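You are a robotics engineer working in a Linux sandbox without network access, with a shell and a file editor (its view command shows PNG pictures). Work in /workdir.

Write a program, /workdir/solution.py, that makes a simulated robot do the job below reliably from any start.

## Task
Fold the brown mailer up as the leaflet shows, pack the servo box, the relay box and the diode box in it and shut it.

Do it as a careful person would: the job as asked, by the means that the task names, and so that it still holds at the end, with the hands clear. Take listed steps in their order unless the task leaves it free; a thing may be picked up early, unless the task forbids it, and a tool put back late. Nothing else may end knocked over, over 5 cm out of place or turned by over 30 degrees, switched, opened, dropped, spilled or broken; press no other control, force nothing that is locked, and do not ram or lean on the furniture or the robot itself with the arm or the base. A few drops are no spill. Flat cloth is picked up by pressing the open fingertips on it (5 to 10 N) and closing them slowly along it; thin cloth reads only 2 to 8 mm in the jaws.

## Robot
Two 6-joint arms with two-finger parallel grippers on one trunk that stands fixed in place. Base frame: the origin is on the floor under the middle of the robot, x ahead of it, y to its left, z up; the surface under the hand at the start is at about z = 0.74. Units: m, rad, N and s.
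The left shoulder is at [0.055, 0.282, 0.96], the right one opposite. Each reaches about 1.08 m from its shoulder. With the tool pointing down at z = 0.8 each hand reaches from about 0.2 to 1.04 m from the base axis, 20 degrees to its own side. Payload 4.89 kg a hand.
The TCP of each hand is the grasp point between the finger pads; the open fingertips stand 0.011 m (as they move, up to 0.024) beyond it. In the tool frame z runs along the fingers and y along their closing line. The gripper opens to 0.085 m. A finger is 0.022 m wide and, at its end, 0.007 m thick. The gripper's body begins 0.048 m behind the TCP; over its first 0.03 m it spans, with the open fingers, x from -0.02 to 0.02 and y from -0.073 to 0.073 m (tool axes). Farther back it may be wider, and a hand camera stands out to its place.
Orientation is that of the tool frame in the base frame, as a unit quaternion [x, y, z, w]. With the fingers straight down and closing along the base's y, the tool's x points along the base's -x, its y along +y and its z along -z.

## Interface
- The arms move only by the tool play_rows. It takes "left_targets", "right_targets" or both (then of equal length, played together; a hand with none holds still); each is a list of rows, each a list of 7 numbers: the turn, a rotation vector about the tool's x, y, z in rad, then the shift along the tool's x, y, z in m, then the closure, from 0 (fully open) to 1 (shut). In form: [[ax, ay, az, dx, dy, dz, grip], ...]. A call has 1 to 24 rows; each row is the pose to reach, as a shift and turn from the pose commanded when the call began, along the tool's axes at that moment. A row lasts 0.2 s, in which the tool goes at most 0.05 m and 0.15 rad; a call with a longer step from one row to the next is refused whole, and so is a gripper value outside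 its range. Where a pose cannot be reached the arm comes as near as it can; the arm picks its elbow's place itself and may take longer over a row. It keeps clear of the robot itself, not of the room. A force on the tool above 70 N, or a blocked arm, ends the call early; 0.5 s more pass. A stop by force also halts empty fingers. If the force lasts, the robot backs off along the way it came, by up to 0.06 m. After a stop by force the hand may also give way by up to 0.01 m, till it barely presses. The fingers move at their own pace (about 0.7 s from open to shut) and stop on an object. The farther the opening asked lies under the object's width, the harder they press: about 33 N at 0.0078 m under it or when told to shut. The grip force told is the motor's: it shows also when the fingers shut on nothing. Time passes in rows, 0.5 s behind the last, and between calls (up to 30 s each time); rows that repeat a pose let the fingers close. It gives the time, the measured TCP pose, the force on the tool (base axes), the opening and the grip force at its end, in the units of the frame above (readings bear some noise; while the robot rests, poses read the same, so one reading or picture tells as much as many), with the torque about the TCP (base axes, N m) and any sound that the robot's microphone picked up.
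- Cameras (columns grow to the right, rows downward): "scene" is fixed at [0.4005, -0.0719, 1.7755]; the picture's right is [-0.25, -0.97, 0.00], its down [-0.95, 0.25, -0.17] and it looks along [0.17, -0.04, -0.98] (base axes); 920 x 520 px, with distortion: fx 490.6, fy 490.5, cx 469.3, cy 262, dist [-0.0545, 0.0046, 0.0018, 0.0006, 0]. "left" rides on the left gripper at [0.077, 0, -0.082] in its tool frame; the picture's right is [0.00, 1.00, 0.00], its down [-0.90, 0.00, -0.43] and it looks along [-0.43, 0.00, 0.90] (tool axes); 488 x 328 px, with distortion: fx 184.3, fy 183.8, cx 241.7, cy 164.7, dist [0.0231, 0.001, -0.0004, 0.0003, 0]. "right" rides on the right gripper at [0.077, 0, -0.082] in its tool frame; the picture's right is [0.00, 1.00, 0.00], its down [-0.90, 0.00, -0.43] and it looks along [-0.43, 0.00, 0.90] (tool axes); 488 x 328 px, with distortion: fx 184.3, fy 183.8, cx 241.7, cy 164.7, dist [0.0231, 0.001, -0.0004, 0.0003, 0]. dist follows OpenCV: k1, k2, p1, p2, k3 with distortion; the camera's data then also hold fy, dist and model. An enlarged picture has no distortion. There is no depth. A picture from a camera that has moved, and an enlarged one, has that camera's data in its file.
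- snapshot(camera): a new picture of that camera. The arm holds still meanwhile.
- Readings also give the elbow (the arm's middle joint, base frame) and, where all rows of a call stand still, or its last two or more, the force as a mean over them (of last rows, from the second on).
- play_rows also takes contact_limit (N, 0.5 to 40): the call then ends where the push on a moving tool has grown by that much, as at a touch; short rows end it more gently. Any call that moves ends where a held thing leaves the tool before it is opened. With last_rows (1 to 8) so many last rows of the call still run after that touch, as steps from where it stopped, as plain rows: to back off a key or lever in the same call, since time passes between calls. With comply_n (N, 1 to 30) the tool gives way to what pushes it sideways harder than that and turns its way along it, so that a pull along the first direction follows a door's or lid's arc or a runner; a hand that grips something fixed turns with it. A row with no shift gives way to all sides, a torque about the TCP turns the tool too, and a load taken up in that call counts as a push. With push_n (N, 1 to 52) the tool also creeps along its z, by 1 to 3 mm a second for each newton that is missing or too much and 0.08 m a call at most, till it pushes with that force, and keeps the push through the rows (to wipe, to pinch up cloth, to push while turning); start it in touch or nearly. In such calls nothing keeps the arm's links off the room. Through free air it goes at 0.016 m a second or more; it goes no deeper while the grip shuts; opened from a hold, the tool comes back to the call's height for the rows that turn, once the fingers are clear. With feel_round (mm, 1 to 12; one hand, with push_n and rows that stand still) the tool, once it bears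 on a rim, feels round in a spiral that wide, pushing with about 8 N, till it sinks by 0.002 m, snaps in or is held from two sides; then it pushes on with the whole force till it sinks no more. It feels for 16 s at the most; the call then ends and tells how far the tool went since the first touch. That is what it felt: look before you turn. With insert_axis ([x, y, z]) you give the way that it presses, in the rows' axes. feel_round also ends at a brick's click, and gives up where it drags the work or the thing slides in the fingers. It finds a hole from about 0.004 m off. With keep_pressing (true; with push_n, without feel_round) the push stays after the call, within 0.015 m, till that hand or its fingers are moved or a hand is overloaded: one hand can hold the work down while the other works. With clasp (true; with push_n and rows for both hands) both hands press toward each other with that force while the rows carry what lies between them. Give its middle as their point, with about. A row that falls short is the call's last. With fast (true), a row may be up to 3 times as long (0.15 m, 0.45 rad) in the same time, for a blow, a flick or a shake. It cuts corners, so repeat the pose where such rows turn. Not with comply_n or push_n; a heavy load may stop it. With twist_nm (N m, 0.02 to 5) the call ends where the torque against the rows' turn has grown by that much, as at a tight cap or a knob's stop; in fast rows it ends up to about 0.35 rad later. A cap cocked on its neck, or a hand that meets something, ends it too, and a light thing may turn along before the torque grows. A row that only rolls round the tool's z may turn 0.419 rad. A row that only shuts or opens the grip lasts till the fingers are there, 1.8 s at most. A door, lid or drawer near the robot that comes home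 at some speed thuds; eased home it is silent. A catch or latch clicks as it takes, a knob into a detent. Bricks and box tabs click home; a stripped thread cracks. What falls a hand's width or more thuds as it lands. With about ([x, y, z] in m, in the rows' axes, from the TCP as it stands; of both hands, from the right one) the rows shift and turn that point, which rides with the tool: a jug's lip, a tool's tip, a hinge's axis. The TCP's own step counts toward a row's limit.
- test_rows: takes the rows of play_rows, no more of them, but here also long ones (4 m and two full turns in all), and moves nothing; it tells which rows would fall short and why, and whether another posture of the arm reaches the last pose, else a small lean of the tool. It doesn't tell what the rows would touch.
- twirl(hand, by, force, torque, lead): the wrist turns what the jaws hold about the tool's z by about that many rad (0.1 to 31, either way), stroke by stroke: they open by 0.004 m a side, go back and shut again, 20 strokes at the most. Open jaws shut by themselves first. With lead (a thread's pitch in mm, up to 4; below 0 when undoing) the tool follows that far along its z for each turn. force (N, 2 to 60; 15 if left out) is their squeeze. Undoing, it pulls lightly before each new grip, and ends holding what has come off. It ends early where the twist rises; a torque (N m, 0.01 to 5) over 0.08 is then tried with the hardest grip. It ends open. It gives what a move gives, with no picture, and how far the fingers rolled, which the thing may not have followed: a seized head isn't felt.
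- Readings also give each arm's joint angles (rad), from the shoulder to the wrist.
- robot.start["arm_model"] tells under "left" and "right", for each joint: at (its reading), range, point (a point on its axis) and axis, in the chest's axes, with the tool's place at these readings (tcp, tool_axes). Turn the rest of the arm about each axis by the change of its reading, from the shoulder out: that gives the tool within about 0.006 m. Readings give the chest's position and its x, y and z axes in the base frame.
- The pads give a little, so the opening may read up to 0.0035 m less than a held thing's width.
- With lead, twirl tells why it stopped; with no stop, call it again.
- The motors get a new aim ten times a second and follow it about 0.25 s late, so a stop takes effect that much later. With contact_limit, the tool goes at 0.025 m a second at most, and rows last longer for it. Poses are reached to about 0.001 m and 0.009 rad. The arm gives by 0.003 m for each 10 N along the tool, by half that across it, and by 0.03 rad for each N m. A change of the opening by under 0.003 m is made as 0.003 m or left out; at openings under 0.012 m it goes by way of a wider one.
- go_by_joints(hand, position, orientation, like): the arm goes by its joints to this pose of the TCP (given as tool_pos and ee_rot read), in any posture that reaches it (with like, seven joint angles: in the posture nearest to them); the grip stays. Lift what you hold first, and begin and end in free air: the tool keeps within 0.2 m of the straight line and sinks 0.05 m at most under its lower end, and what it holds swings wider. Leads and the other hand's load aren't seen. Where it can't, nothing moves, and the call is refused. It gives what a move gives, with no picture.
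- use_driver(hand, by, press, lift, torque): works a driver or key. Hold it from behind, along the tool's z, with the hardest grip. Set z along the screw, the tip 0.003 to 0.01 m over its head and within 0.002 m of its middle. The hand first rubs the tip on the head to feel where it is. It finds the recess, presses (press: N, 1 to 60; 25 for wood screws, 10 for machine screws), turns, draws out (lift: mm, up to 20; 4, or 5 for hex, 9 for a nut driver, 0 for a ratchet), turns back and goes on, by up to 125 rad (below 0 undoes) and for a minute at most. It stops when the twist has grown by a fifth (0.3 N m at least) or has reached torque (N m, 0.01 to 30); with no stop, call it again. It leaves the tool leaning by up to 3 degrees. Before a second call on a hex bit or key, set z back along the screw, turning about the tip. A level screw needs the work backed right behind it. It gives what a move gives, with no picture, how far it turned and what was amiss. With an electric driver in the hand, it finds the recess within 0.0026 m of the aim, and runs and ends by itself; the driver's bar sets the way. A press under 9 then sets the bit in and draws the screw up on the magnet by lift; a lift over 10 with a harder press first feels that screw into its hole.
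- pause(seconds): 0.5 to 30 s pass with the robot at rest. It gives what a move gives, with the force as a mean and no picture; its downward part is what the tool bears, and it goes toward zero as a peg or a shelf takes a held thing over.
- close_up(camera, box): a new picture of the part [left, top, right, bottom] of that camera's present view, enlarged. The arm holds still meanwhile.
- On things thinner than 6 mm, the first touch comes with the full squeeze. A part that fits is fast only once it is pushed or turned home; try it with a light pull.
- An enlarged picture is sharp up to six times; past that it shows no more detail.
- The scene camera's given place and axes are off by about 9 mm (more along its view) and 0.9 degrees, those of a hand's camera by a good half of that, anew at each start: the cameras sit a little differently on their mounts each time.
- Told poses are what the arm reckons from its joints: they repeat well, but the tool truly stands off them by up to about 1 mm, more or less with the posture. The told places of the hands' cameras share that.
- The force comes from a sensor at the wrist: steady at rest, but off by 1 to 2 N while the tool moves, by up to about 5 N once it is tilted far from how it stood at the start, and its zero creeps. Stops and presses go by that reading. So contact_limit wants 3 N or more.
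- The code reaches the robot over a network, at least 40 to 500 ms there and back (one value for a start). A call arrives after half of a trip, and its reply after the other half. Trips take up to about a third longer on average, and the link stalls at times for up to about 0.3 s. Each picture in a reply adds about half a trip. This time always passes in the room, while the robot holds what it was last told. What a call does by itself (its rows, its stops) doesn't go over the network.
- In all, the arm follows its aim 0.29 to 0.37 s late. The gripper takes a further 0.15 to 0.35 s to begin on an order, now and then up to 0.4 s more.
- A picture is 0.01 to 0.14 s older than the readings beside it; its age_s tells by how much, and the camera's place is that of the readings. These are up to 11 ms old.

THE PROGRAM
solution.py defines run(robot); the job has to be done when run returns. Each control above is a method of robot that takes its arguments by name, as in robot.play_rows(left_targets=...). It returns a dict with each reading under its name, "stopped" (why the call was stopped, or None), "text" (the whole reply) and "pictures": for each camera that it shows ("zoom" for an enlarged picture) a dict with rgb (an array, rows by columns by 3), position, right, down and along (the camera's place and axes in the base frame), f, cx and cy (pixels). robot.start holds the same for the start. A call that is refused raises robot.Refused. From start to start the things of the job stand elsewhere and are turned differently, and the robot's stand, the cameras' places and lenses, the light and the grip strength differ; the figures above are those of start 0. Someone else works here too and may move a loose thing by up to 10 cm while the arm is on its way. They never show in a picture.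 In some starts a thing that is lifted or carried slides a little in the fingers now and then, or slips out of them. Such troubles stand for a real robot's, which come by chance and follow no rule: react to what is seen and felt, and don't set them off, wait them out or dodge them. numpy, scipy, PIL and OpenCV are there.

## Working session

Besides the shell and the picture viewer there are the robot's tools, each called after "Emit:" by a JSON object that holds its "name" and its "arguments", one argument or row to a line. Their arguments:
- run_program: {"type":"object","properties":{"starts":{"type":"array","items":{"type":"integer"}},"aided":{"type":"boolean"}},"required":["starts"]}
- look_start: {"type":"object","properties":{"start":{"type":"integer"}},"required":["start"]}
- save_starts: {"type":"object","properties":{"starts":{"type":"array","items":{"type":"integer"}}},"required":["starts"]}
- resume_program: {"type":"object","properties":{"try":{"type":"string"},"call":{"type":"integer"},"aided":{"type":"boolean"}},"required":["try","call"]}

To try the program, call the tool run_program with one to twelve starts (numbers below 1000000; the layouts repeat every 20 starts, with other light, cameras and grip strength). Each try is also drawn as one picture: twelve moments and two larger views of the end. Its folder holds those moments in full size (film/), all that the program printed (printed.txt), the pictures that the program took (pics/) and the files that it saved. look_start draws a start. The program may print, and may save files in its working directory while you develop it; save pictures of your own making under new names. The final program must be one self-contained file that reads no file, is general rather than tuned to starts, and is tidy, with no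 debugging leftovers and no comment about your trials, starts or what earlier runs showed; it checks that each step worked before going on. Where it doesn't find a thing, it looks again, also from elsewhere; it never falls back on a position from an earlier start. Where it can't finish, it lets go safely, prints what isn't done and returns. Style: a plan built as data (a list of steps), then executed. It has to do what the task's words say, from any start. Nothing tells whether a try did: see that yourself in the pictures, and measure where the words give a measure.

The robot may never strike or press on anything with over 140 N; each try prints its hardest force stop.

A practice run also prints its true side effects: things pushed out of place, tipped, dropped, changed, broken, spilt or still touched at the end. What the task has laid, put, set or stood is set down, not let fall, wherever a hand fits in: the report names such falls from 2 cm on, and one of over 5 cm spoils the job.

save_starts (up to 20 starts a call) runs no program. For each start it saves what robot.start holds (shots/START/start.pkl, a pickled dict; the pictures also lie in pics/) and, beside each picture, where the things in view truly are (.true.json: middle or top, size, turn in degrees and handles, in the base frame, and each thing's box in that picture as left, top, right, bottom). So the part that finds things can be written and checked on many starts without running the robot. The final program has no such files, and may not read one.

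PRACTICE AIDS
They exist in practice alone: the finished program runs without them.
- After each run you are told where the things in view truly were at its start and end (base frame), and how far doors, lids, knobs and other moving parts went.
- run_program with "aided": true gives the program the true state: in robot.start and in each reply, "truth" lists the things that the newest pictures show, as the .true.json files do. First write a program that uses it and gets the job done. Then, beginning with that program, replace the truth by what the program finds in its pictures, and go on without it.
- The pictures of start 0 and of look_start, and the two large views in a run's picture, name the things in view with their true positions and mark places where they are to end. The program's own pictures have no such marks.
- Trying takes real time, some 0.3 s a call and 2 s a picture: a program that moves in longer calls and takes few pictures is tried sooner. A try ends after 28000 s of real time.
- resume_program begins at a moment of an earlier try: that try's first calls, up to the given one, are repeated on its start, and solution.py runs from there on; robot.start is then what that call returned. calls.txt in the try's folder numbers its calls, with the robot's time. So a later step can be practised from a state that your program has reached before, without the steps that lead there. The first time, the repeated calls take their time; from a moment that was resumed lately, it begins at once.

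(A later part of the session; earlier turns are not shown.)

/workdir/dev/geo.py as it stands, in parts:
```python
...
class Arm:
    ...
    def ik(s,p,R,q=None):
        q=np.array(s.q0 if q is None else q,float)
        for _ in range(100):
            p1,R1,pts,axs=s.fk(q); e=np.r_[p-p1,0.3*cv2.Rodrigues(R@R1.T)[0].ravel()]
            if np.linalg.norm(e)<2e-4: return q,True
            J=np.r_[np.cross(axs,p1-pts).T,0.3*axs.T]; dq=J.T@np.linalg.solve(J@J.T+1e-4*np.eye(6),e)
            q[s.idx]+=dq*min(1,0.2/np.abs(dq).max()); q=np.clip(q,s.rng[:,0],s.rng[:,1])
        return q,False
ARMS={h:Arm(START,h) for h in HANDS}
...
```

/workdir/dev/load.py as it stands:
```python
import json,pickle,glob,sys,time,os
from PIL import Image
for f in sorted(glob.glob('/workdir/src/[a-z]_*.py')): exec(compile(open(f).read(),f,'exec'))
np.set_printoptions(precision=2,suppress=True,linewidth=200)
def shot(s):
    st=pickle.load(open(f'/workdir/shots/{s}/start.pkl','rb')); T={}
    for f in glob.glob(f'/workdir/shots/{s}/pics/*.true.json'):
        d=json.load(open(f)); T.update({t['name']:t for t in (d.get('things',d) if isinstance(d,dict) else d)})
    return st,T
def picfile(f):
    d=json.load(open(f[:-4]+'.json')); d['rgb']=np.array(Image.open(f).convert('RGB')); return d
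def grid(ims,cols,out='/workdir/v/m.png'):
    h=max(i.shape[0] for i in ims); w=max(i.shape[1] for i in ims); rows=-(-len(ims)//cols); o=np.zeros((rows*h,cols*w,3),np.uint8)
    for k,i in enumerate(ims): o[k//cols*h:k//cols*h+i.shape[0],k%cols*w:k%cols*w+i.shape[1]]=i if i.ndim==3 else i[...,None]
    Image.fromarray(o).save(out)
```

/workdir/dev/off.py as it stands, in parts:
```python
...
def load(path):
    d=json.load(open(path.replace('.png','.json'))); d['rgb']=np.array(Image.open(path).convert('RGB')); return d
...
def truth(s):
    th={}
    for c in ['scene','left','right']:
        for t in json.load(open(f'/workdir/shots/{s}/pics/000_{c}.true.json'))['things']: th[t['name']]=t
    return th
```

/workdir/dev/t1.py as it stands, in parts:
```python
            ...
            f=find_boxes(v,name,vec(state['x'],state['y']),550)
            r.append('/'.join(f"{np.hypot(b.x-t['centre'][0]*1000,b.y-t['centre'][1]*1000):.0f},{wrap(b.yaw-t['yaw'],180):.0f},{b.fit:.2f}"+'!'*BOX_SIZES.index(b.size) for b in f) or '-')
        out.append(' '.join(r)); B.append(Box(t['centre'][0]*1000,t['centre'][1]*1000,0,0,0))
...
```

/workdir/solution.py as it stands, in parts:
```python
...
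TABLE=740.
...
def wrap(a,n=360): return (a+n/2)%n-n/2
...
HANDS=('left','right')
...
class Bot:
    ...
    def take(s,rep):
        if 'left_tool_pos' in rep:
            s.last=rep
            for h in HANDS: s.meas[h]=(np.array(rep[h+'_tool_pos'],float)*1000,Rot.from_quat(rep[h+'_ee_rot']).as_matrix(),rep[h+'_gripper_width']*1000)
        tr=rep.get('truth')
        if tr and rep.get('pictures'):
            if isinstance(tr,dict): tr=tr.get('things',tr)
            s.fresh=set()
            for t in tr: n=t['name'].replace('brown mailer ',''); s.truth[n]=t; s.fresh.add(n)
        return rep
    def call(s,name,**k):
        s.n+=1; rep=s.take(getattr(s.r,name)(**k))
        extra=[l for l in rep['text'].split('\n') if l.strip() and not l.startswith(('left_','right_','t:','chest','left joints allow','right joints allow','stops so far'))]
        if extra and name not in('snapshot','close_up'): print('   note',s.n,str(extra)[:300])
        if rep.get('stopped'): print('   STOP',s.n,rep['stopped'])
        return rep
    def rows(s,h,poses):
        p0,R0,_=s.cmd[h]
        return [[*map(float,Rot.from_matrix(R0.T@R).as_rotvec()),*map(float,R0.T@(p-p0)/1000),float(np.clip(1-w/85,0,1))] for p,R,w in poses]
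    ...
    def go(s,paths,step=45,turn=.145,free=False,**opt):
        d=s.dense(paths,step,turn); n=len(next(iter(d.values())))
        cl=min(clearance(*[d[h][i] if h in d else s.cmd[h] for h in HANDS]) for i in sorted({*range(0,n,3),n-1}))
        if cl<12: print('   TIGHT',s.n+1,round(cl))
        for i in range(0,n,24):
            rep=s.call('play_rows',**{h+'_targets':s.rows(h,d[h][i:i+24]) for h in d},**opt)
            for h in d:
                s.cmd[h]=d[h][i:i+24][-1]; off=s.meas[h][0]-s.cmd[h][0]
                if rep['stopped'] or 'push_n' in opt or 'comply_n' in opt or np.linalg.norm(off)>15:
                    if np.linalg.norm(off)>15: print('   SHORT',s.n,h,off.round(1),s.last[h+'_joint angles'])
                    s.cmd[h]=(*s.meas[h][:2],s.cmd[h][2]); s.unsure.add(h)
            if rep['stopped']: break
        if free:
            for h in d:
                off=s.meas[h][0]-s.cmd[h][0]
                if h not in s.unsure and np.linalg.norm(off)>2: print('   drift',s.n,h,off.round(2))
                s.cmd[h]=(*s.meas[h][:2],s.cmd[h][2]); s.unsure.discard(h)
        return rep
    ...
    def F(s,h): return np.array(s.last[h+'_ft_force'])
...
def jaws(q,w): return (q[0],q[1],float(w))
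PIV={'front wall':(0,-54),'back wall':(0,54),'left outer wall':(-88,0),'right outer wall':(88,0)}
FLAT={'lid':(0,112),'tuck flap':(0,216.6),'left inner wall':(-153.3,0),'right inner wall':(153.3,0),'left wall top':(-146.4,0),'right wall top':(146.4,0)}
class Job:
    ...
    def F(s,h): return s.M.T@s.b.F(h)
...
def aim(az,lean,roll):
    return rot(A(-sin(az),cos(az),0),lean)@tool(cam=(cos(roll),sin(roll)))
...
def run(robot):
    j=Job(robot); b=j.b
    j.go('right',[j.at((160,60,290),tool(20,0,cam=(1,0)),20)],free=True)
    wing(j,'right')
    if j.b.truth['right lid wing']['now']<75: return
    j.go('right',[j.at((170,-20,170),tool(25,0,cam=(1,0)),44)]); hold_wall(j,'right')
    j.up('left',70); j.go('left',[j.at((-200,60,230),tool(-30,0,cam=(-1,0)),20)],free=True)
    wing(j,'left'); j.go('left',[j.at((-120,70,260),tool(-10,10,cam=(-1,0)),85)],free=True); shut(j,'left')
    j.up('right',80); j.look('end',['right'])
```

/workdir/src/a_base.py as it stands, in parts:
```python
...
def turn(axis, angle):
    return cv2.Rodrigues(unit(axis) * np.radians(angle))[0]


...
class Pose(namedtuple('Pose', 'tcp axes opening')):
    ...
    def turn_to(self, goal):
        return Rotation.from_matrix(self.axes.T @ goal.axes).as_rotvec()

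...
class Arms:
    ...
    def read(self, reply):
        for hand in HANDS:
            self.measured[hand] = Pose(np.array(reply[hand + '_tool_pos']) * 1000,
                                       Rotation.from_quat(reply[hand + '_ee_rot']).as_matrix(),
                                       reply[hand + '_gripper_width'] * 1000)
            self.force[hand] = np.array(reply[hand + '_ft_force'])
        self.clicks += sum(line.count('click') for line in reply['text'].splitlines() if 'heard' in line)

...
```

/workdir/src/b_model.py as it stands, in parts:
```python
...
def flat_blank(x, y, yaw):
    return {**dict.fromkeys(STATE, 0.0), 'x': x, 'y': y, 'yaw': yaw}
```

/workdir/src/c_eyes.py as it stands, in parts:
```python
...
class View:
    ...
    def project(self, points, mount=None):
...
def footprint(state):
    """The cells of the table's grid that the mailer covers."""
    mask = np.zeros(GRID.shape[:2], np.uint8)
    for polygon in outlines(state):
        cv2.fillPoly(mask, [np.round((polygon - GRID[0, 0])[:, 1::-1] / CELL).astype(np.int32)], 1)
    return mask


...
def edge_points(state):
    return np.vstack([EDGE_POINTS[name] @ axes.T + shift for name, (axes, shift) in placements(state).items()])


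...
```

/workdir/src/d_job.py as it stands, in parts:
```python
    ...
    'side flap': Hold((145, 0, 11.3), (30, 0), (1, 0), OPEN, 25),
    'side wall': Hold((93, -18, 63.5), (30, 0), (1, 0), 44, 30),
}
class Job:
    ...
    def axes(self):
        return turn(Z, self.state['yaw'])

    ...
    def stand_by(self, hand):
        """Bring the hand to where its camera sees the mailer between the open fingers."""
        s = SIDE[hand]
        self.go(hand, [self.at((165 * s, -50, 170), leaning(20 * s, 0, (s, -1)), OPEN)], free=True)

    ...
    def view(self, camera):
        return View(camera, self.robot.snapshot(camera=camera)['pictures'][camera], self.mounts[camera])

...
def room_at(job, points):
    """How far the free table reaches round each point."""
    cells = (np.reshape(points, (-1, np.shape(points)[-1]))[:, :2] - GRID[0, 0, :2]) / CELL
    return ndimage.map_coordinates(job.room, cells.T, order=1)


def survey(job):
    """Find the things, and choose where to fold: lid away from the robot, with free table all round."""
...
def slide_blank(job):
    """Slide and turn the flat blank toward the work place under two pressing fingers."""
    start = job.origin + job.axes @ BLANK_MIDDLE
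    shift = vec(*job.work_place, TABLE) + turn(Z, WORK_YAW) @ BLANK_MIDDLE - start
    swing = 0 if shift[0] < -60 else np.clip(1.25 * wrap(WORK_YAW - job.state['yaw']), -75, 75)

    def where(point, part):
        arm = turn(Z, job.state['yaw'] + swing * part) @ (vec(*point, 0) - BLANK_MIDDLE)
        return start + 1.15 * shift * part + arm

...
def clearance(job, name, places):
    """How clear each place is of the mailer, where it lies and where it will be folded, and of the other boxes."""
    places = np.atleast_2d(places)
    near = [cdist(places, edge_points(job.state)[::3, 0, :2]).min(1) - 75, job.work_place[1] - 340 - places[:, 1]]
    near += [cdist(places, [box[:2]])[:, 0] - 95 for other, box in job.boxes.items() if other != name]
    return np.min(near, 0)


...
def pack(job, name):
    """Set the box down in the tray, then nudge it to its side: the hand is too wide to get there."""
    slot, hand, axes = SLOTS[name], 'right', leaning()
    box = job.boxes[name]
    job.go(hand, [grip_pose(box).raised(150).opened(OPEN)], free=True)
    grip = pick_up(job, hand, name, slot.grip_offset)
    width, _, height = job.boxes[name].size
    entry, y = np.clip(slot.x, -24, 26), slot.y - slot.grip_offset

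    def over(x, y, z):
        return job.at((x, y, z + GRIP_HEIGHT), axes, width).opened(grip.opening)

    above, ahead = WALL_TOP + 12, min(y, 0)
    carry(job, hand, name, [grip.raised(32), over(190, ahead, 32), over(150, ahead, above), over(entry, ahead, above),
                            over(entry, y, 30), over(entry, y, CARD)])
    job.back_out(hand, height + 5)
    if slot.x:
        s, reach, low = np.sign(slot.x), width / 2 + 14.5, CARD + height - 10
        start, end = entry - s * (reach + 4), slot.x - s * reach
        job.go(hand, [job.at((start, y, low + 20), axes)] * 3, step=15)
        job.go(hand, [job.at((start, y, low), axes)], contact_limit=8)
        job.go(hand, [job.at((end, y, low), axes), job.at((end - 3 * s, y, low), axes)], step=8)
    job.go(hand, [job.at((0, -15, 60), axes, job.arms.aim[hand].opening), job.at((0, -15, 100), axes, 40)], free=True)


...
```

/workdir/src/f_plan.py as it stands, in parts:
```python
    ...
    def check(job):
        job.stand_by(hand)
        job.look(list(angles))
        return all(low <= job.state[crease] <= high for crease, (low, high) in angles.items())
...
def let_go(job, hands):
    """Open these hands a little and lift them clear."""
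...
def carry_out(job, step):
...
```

```bash
cd /workdir; cat > dev/shim.py <<'E'


# ================================================================ development shim
import pickle, time, base64, traceback
np.set_printoptions(precision=1, suppress=True, linewidth=200)
SHORT = {n: ''.join(w[0] for w in n.split()).upper() for n in STATE[3:]}
SHORT.update({'lid': 'LID', 'left wing': 'LLW', 'right wing': 'RLW'})
LOG = open('log.txt', 'w')
def log(*a): print(*a, file=LOG, flush=True)

class Spy:
    def __init__(s, robot, n=0):
        s.r, s.n, s.start, s.Refused, s.truth, s.t, s.shots = robot, n, robot.start, robot.Refused, {}, robot.start['t'], []
        s.seen = {}; s.job = None
    def __getattr__(s, name):
        def call(**k):
            s.n += 1
            rep = getattr(s.r, name)(**k); s.t = rep.get('t', s.t)
            tr = rep.get('truth')
            if name == 'snapshot':
                tr = (tr.get('things', tr) if isinstance(tr, dict) else tr) or []
                for t in tr:
                    n = t['name'].replace('brown mailer ', '').replace('lid wing', 'wing'); s.truth[n] = t; s.seen[n] = s.n
            else:
                extra = [l for l in rep['text'].split('\n') if l.strip() and not l.startswith(('left_', 'right_', 't:', 'chest', 'left joints allow', 'right joints allow', 'stops so far'))]
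                j = s.job; hs = [h for h in HANDS if h + '_targets' in k]
                if j is not None and j.state is not None:
                    def d(h):
                        p = Pose(np.array(rep[h + '_tool_pos']) * 1000, Rotation.from_quat(rep[h + '_ee_rot']).as_matrix(), rep[h + '_gripper_width'] * 1000)
                        return f"{h[0]}{'*' if h in hs else ''} {(p.tip - j.origin) @ j.axes} w{p.opening:.1f} F{np.array(rep[h + '_ft_force']) @ j.axes}"
                    log('     ', s.n, f'{s.t:.0f}', *[d(h) for h in (hs + [h for h in HANDS if h not in hs])], str(extra)[:220] if extra else '')
                if rep.get('stopped'): log('   STOP', s.n, rep['stopped'])
            return rep
        return call

def true_state(spy, old):
    T = spy.truth; fresh = {n for n, k in spy.seen.items() if k > spy.n - 3}
    if 'brown mailer' not in fresh: return None
    m = T['brown mailer']; src = [(0, 0)]; dst = [m['centre'][:2]]
    for n, p in {'front wall': (0, -54), 'back wall': (0, 54), 'left outer wall': (-88, 0), 'right outer wall': (88, 0), 'lid': (0, 112), 'tuck flap': (0, 216.6), 'left inner wall': (-153.3, 0), 'right inner wall': (153.3, 0), 'left wall top': (-146.4, 0), 'right wall top': (146.4, 0)}.items():
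        if n in fresh and T[n]['pivot'][2] < .743: src.append(p); dst.append(T[n]['pivot'][:2])
    src = np.array(src, float); dst = np.array(dst) * 1000; a = src - src.mean(0); b = dst - dst.mean(0)
    yaw = np.degrees(np.arctan2((a[:, 0] * b[:, 1] - a[:, 1] * b[:, 0]).sum(), (a * b).sum()))
    yaw = m['yaw'] + np.clip(wrap(yaw - m['yaw']), -.5, .5) if len(src) > 1 else m['yaw']
    c = dst.mean(0) - turn(Z, yaw)[:2, :2] @ src.mean(0)
    st = {**old, 'x': c[0], 'y': c[1], 'yaw': yaw}; known = {n for n in STATE[3:] if n in fresh}
    st.update({n: float(T[n]['now']) for n in known})
    for n in fresh:
        if n.endswith(' ear'):
            w = n.split()[1] + ' wall'
            if w not in known:
                p = (np.array(T[n]['pivot']) * 1000 - (*c, TABLE)) @ turn(Z, yaw); st[w] = np.degrees(np.arctan2(p[2] - 1.4, (-p[1] if 'front' in w else p[1]) - 54))
    return st, known, m['tilt']

def show(st, known=None):
    return f"({st['x']:.1f},{st['y']:.1f},{st['yaw']:.1f}) " + ' '.join(f"{SHORT[n]}{'' if known is None or n in known else '?'}={st[n]:.0f}" for n in STATE[3:] if abs(st[n]) >= 2.5)

DATA = {'looks': [], 'steps': []}
def save(): pickle.dump(DATA, open('data.pkl', 'wb'))
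def compare(job, tag, before=None, creases=(), count=3):
    spy = job.robot; got = true_state(spy, getattr(job, 'true', job.state))
    rec = dict(tag=tag, call=spy.n, count=count, before=before, creases=creases, seen=dict(job.state), mounts={k: v.copy() for k, v in job.mounts.items()}, truth=got, boxes={n: spy.truth.get(n) for n in BOX_COLOURS})
    DATA['looks'].append(rec)
    if got is None: log('  LOOK', spy.n, tag, 'seen', show(job.state)); return
    st, known, tilt = got; job.true = st
    err = {n: job.state[n] - st[n] for n in STATE}
    log('  LOOK', spy.n, tag, show(st, known), f'tilt {tilt}' if tilt else '', f"| err {err['x']:.1f},{err['y']:.1f},{wrap(err['yaw']):.1f}", *[f'{SHORT[n]}{err[n]:+.0f}' for n in STATE[3:] if n in known and abs(err[n]) > 4])
    if OPT.get('truth') and tag == 'look': job.state = dict(st)

_look = Job.look
def look(job, creases=(), *a, **k):
    before = dict(job.state); t0 = time.process_time()
    try: return _look(job, creases, *a, **k)
    finally: compare(job, 'look', before, creases)
Job.look = look
_find = find_blank
def find_blank(job):
    v = _find(job); compare(job, 'blank'); return v
_see = see_box
def see_box(job, hand, name, *a, **k):
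    r = _see(job, hand, name, *a, **k); t = job.robot.truth.get(name); b = job.boxes[name]
    DATA['looks'].append(dict(tag='box', call=job.robot.n, name=name, hand=hand, truth=t, box=tuple(b), found=bool(r), mounts={k: v.copy() for k, v in job.mounts.items()}))
    log('  BOX', job.robot.n, name, bool(r), np.array(b[:3]), b.size, f'{b.fit:.2f}', *(['err', vec(b.x - t['centre'][0] * 1000, b.y - t['centre'][1] * 1000, wrap(b.yaw - t['yaw'], 180)), 'tilt', t['tilt']] if t else []))
    return r

def run(robot):
    res = pickle.loads(base64.b64decode(OPT['resume'])) if 'resume' in OPT else None
    spy = Spy(robot, res['call'] if res else 0); job = Job(spy); spy.job = job; first = 0; tries = []
    if res:
        first = [s.words for s in PLAN].index(res['words']); job.__dict__.update(res['job']); job.arms.aim = {h: Pose(*p) for h, p in res['aim'].items()}
        job.boxes = {n: Box(*b) for n, b in job.boxes.items()}
        if job.room is not None: job.room = job.room.astype(float)
    try:
        for index, step in list(enumerate(PLAN))[first:]:
            d = {k: v for k, v in job.__dict__.items() if k not in ('robot', 'arms')}; d['boxes'] = {n: tuple(b) for n, b in job.boxes.items()}
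            if job.room is not None: d['room'] = np.minimum(job.room, 255).astype(np.uint8)
            DATA['steps'].append(pickle.dumps(dict(words=step.words, call=spy.n, job=d, aim={h: tuple(p) for h, p in job.arms.aim.items()})))
            if step.words == OPT.get('until'): break
            log(f'STEP {index} call {spy.n} t {spy.t:.0f} {step.words}'); count = [0]
            def action(job, step=step): count[0] += 1; log(' TRY', count[0]); step.action(job)
            ok = carry_out(job, step._replace(action=action))
            if step.action is calibrate: compare(job, 'calibrated', count=7); log('  mounts', {k: (v * (1000, 1000, 1000, 1, 1, 1)).round(1) for k, v in job.mounts.items()})
            if step.action is survey: log('  work place', job.work_place)
            if count[0] > 1: tries.append(f'{step.words} x{count[0]}')
            save()
            if not ok:
                print('FAILED', index, step.words, 'call', spy.n); log('FAILED', step.words); let_go(job, HANDS); break
        else: print('ALL DONE')
    except Exception: print(traceback.format_exc()[-600:]); log(traceback.format_exc())
    save(); print('; '.join(tries), f't {spy.t:.0f}'); log('END', spy.n, spy.t)
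    if hasattr(job, 'true'): print(show(job.true))
E
cat > dev/build.py <<'E'
"""build.py final | build.py [truth=1] [until=words] [resume=RUN:step index]"""
import sys,glob,pickle,base64,py_compile,zlib
src=''.join(open(f).read() for f in sorted(glob.glob('/workdir/src/[a-z]_*.py')))
if sys.argv[1:]!=['final']:
    opt=dict(a.split('=',1) for a in sys.argv[1:])
    if 'resume' in opt:
        run,k=opt['resume'].split(':'); d=pickle.load(open(glob.glob(f'/workdir/runs/{run}*/**/data.pkl',recursive=True)[0],'rb'))
        steps=[pickle.loads(s) for s in d['steps']]; s=[s for s in steps if k in s['words']][0]
        print('resume at call',s['call'],s['words']); opt['resume']=base64.b64encode(pickle.dumps(s)).decode()
    src+=f'\nOPT = {opt!r}\n'+open('/workdir/dev/shim.py').read()
    if 'extra' in opt: src+=open('/workdir/dev/'+opt['extra']).read()
open('/workdir/solution.py','w').write(src); py_compile.compile('/workdir/solution.py',doraise=True)
E
python3 dev/build.py truth=1; python3 -m pyflakes solution.py 2>/dev/null | head
cat > dev/fake.py <<'E'
"""Dry run: a fake robot that only follows rows; vision is stubbed. Reports clearances and IK."""
exec(open('/workdir/dev/load.py').read())
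class Fake:
    class Refused(Exception): pass
    def __init__(s,st):
        s.start=st; s.p={h:Pose(np.array(st[h+'_tool_pos'])*1000,Rotation.from_quat(st[h+'_ee_rot']).as_matrix(),85.) for h in HANDS}; s.F={h:np.zeros(3) for h in HANDS}; s.t=0; s.rows=[]; s.grip=0; s.tag=''
    def play_rows(s,**k):
        p0=dict(s.p); hs=[h for h in HANDS if h+'_targets' in k]; n=len(k[hs[0]+'_targets']); assert 1<=n<=24
        for i in range(n):
            for h in hs:
                r=np.array(k[h+'_targets'][i]); q=Pose(p0[h].tcp+p0[h].axes@r[3:6]*1000,p0[h].axes@cv2.Rodrigues(r[:3])[0],85*(1-r[6]))
                assert np.linalg.norm(q.tcp-s.p[h].tcp)<50 and np.linalg.norm(s.p[h].turn_to(q))<.15
                s.p[h]=q; s.F[h]=Z*k.get('push_n',0)
            s.rows.append((s.tag,dict(s.p),hs))
        s.t+=.2*n+.8; rep={'text':'','stopped':None}
        for h in HANDS: rep.update({h+'_tool_pos':s.p[h].tcp/1000,h+'_ee_rot':Rotation.from_matrix(s.p[h].axes).as_quat(),h+'_gripper_width':max(s.p[h].opening,36 if s.p[h].opening==28 else 0)/1000,h+'_ft_force':s.F[h]})
        return rep
    def snapshot(s,camera): return s.start
def dry(start=16,place=None):
    st,T=shot(start); r=Fake(st); job=Job(r); survey(job); print(job.work_place)
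    globals().update(see_box=lambda *a:True); Job.look=lambda *a,**k:None
    for step in PLAN[1:]:
        r.tag=step.words; t=r.t
        if 'calibrate' in step.words: job.state=flat_blank(*(place or job.work_place),-90); continue
        if 'again' in step.words: continue
        step.action(job)
        if step.check.__class__ is not partial and step.check.__closure__:
            c={k:v.cell_contents for k,v in zip(step.check.__code__.co_freevars,step.check.__closure__)}; job.stand_by(c['hand'])
            r.rows.append(('state',dict(job.state),None))
            job.state.update({n:{'break the back crease':18,'raise the back wall':64,'raise the front wall':62}.get(step.words,{'lid':-23 if 'crease' in step.words else 90,'tuck flap':52 if 'crease' in step.words else 90}.get(n,88)) for n in c['angles']})
        elif 'pack' in step.words: job.stand_by('right')
        print(f'{r.t-t:5.0f}',step.words)
    print(r.t); return r
if __name__=='__main__': r=dry(); pickle.dump([(t,{h:tuple(p) for h,p in q.items()} if hs else q,hs) for t,q,hs in r.rows],open('/tmp/rows.pkl','wb'))
E
python3 dev/fake.py
```

```text
[410. -60.]Traceback (most recent call last):
  File "/workdir/dev/fake.py", line 34, in <module>
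    if __name__=='__main__': r=dry(); pickle.dump([(t,{h:tuple(p) for h,p in q.items()} if hs else q,hs) for t,q,hs in r.rows],open('/tmp/rows.pkl','wb'))
                               ~~~^^
  File "/workdir/dev/fake.py", line 26, in dry
    step.action(job)
    ~~~~~~~~~~~^^^^^
  File "/workdir/src/d_job.py", line 301, in set_aside
    grip = pick_up(job, hand, name)
  File "/workdir/src/d_job.py", line 267, in pick_up
    raise Trouble(f'the fingers missed the {name}')
Trouble: the fingers missed the relay box
```

```bash
cd /workdir; sed -i 's/36 if s.p\[h\].opening==28 else 0/36 if abs(s.p[h].opening-28)<.01 else 0/' dev/fake.py; python3 dev/fake.py
cat > dev/chk.py <<'E'
exec(open('/workdir/dev/geo.py').read())
rows=[r for r in pickle.load(open('/tmp/rows.pkl','rb')) if r[2]]
q={h:None for h in HANDS}; out={}
for i,(tag,P,hs) in enumerate(rows):
    o=out.setdefault(tag,dict(cl=999,ik=0,jump=0,at=None))
    if i%2==0:
        c=clearance(P['left'],P['right'])
        if c<o['cl']: o['cl']=round(c); o['at']=[(P[h][0]).round(0).tolist() for h in HANDS]
    for h in hs:
        n,ok=ARMS[h].ik(P[h][0]/1000,P[h][1],q[h]); o['ik']+=not ok
        if q[h] is not None: o['jump']=max(o['jump'],round(np.degrees(abs(n-q[h]).max())))
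        q[h]=n
for t,o in out.items(): print(t,o)
E
python3 dev/chk.py
```

```text
[410. -60.]
   15 set the relay box aside
   14 set the diode box aside
   20 set the servo box aside
   11 slide the mailer to the work place
   25 raise the front wall
   28 break the back crease
   17 raise the back wall
   16 set the back wall upright
   14 set the front wall upright
   15 fold the right back ear in
   13 fold the right front ear in
   22 fold the left back ear in
   13 fold the left front ear in
   18 square the front and back walls
   42 roll the left side wall in
   49 roll the right side wall in
   14 crease the tuck flap
   23 pack the servo box
   23 pack the relay box
   19 pack the diode box
   31 fold the right wing in
   38 fold the left wing in
   21 shut the lid
    4 take the hands away
509.0
 {'cl': 297, 'ik': 0, 'jump': 7, 'at': [[554.0, 89.0, 1058.0], [549.0, -355.0, 1047.0]]}
set the relay box aside {'cl': 541, 'ik': 0, 'jump': 10, 'at': [[392.0, 388.0, 1050.0], [400.0, -300.0, 1050.0]]}
set the diode box aside {'cl': 710, 'ik': 0, 'jump': 9, 'at': [[380.0, 520.0, 1050.0], [566.0, -311.0, 882.0]]}
set the servo box aside {'cl': 258, 'ik': 0, 'jump': 15, 'at': [[380.0, 520.0, 1050.0], [579.0, 197.0, 882.0]]}
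slide the mailer to the work place {'cl': 204, 'ik': 0, 'jump': 7, 'at': [[514.0, 118.0, 759.0], [391.0, -165.0, 759.0]]}
raise the front wall {'cl': 14, 'ik': 0, 'jump': 15, 'at': [[440.0, -62.0, 771.0], [344.0, -90.0, 814.0]]}
break the back crease {'cl': 35, 'ik': 0, 'jump': 10, 'at': [[495.0, -41.0, 831.0], [384.0, -100.0, 848.0]]}
raise the back wall {'cl': 106, 'ik': 0, 'jump': 12, 'at': [[410.0, 91.0, 761.0], [344.0, -40.0, 898.0]]}
set the back wall upright {'cl': 130, 'ik': 0, 'jump': 9, 'at': [[410.0, 91.0, 761.0], [441.0, -99.0, 785.0]]}
set the front wall upright {'cl': 110, 'ik': 0, 'jump': 15, 'at': [[410.0, 91.0, 761.0], [382.0, -90.0, 788.0]]}
fold the right back ear in {'cl': 170, 'ik': 0, 'jump': 13, 'at': [[410.0, 91.0, 761.0], [435.0, -119.0, 775.0]]}
fold the right front ear in {'cl': 178, 'ik': 0, 'jump': 13, 'at': [[410.0, 91.0, 761.0], [379.0, -124.0, 772.0]]}
fold the left back ear in {'cl': 170, 'ik': 0, 'jump': 10, 'at': [[435.0, -1.0, 775.0], [410.0, -211.0, 761.0]]}
fold the left front ear in {'cl': 178, 'ik': 0, 'jump': 12, 'at': [[379.0, 4.0, 772.0], [410.0, -211.0, 761.0]]}
square the front and back walls {'cl': 120, 'ik': 0, 'jump': 14, 'at': [[346.0, -30.0, 810.0], [410.0, -211.0, 761.0]]}
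roll the left side wall in {'cl': 132, 'ik': 0, 'jump': 11, 'at': [[401.0, -11.0, 830.0], [410.0, -211.0, 761.0]]}
roll the right side wall in {'cl': 84, 'ik': 0, 'jump': 13, 'at': [[392.0, 44.0, 823.0], [401.0, -111.0, 834.0]]}
crease the tuck flap {'cl': 66, 'ik': 0, 'jump': 13, 'at': [[392.0, 44.0, 823.0], [517.0, -80.0, 888.0]]}
pack the servo box {'cl': 5, 'ik': 0, 'jump': 16, 'at': [[392.0, 44.0, 823.0], [424.0, -36.0, 773.0]]}
pack the relay box {'cl': 28, 'ik': 0, 'jump': 16, 'at': [[392.0, 44.0, 823.0], [424.0, -56.0, 778.0]]}
pack the diode box {'cl': 29, 'ik': 0, 'jump': 16, 'at': [[392.0, 44.0, 823.0], [380.0, -60.0, 773.0]]}
fold the right wing in {'cl': 85, 'ik': 0, 'jump': 12, 'at': [[392.0, 44.0, 823.0], [458.0, -121.0, 890.0]]}
fold the left wing in {'cl': 85, 'ik': 0, 'jump': 12, 'at': [[458.0, 1.0, 890.0], [392.0, -164.0, 823.0]]}
shut the lid {'cl': 51, 'ik': 0, 'jump': 8, 'at': [[355.0, -50.0, 815.0], [392.0, -164.0, 823.0]]}
take the hands away {'cl': 217, 'ik': 0, 'jump': 8, 'at': [[360.0, 109.0, 921.0], [392.0, -164.0, 883.0]]}
```

```bash
cd /workdir; sed -i "s/np.clip(slot.x, -24, 26)/np.clip(slot.x, -19, 26)/; s/'side wall': Hold((93, -18, 63.5), (30, 0)/'side wall': Hold((93, -18, 64), (32, 0)/" src/d_job.py
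cat > /tmp/q.py <<'E'
__name__='x'
exec(open('/workdir/dev/fake.py').read())
ims=[]
for s in range(20):
    st,T=shot(s); r=Fake(st); job=Job(r)
    try: survey(job)
    except Trouble as e: print(s,e); continue
    v=job.view('scene'); im=np.clip(cv2.remap(v.rgb,v.project(GRID).astype(np.float32),None,1)*130,0,255); F=job.room>0; im[F]=im[F]*.7+[0,60,0]
    f=footprint(flat_blank(*job.work_place,-90)); im[(cv2.dilate(f,np.ones((3,3)))-f)>0]=(255,0,0); sp=[]
    for name in ('relay box','diode box','servo box'):
        places = GRID[::2, ::2, :2].reshape(-1, 2)
        merit = (5 * np.minimum(room_at(job, places), 65) + 5 * np.minimum(clearance(job, name, places), 20) - np.linalg.norm(places - job.work_place - (20, -380), axis=1))
        p=places[merit.argmax()]; job.boxes[name]=job.boxes[name]._replace(x=p[0],y=p[1]); c=((p-GRID[0,0,:2])/CELL).astype(int); im[c[0]-7:c[0]+8,c[1]-4:c[1]+5]=(255,255,0); sp.append(p.astype(int).tolist())
    print(s,job.work_place,room_at(job,edge_points(flat_blank(*job.work_place,-90))[:,0]).min().round(),sp)
    ims.append(im[::-1,::-1].astype(np.uint8))
grid(ims,5)
E
python3 /tmp/q.py
```

```text
0 [450.   0.] 82.0 [[456, -384], [432, -496], [344, -360]]
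1 [450.   0.] 63.0 [[464, -384], [464, -496], [408, -328]]
2 [450.   0.] 110.0 [[408, -360], [448, -464], [840, -384]]
3 [450.   0.] 47.0 [[472, -384], [360, -360], [408, -480]]
4 [490.  30.] 47.0 [[512, -352], [480, -464], [544, -560]]
5 [450.   0.] 74.0 [[408, -384], [400, -504], [312, -352]]
6 [450.  60.] 54.0 [[416, -320], [416, -440], [528, -344]]
7 [450.   0.] 98.0 [[400, -384], [392, -504], [296, -432]]
8 [450.  20.] 54.0 [[384, -360], [376, -480], [280, -416]]
9 [450.   0.] 52.0 [[448, -384], [448, -504], [336, -360]]
10 [450.   0.] 55.0 [[472, -384], [360, -360], [408, -480]]
11 [460.   0.] 45.0 [[480, -384], [384, -448], [504, -496]]
12 [500.   0.] 45.0 [[520, -384], [488, -496], [520, -608]]
13 [460. -30.] 47.0 [[480, -408], [448, -520], [368, -432]]
14 [450.   0.] 47.0 [[472, -384], [440, -496], [360, -360]]
15 [450.   0.] 68.0 [[408, -384], [392, -504], [296, -360]]
16 [410. -60.] 45.0 [[408, -440], [408, -560], [304, -488]]
17 [500.   0.] 45.0 [[520, -384], [424, -448], [528, -504]]
18 [440.  10.] 44.0 [[416, -368], [432, -488], [344, -320]]
19 [450.   0.] 100.0 [[448, -384], [424, -496], [336, -360]]
```

View /workdir/v/m.png

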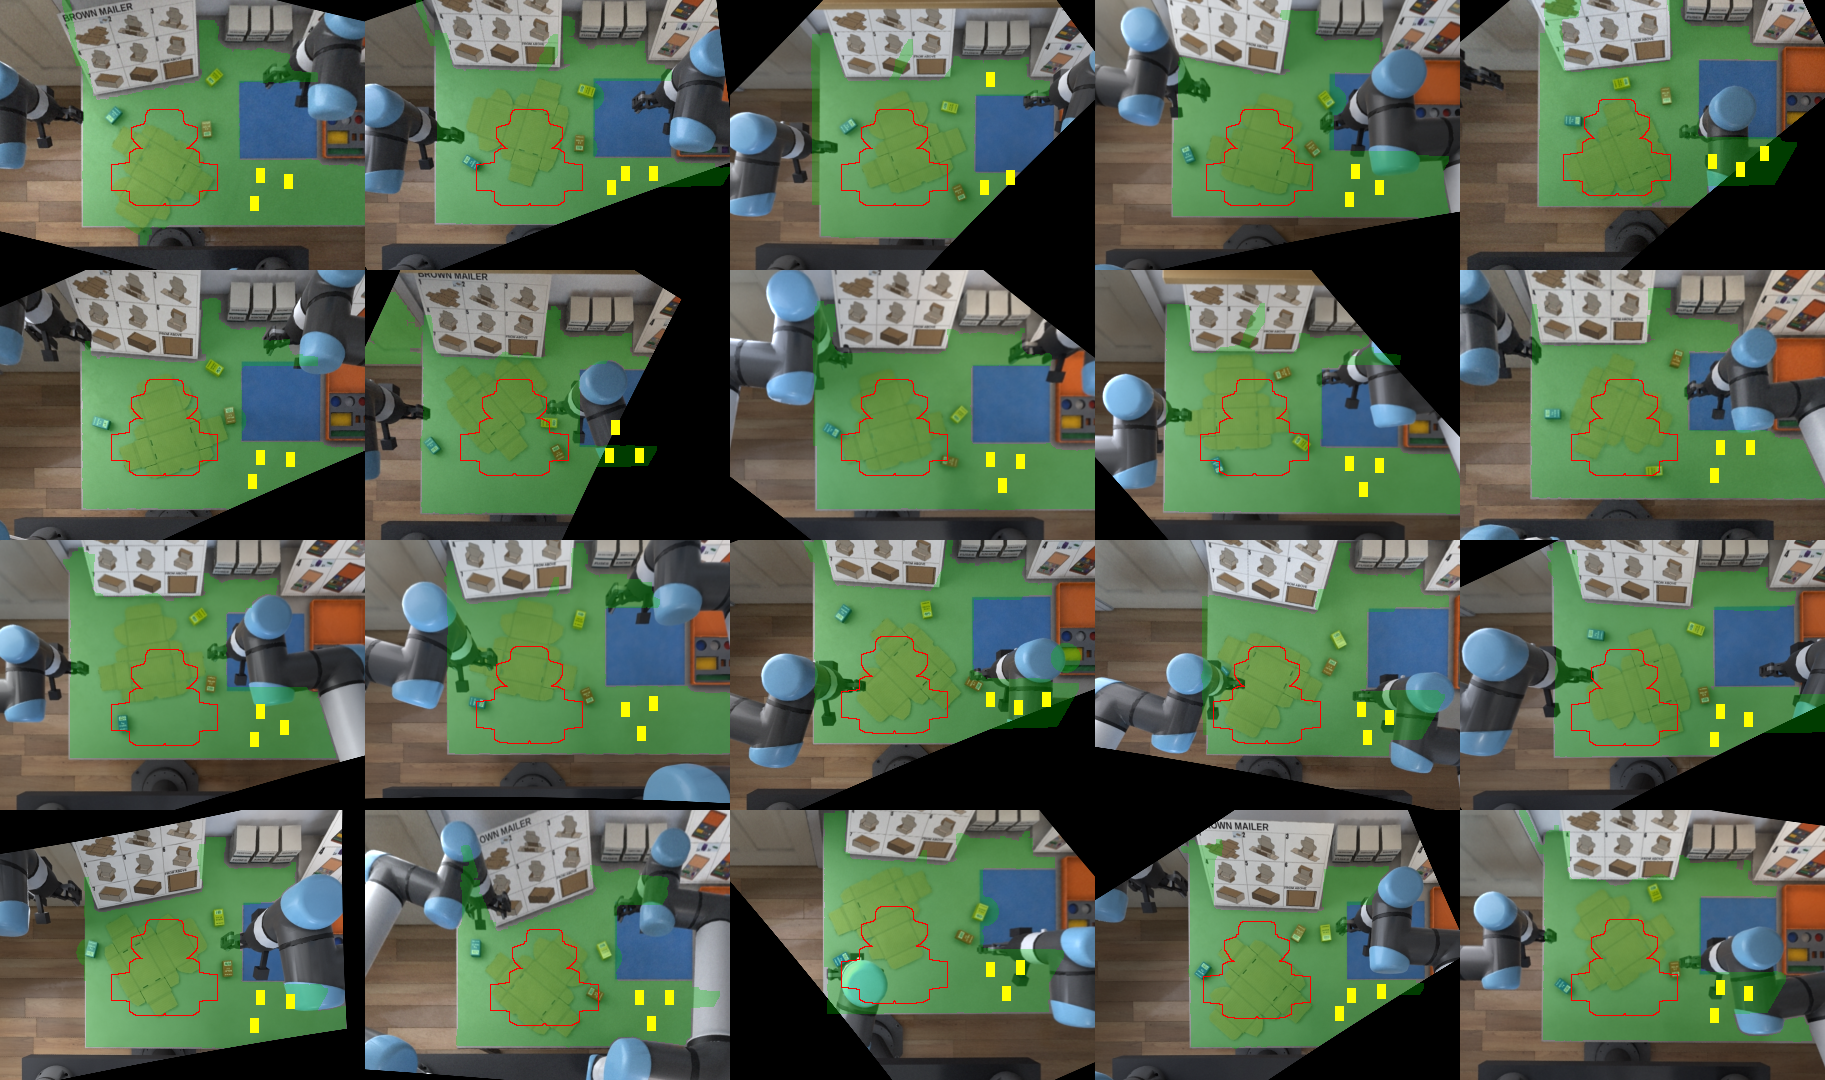

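```bash
cd /workdir; python3 dev/build.py truth=1
```

```text
(no output)
```

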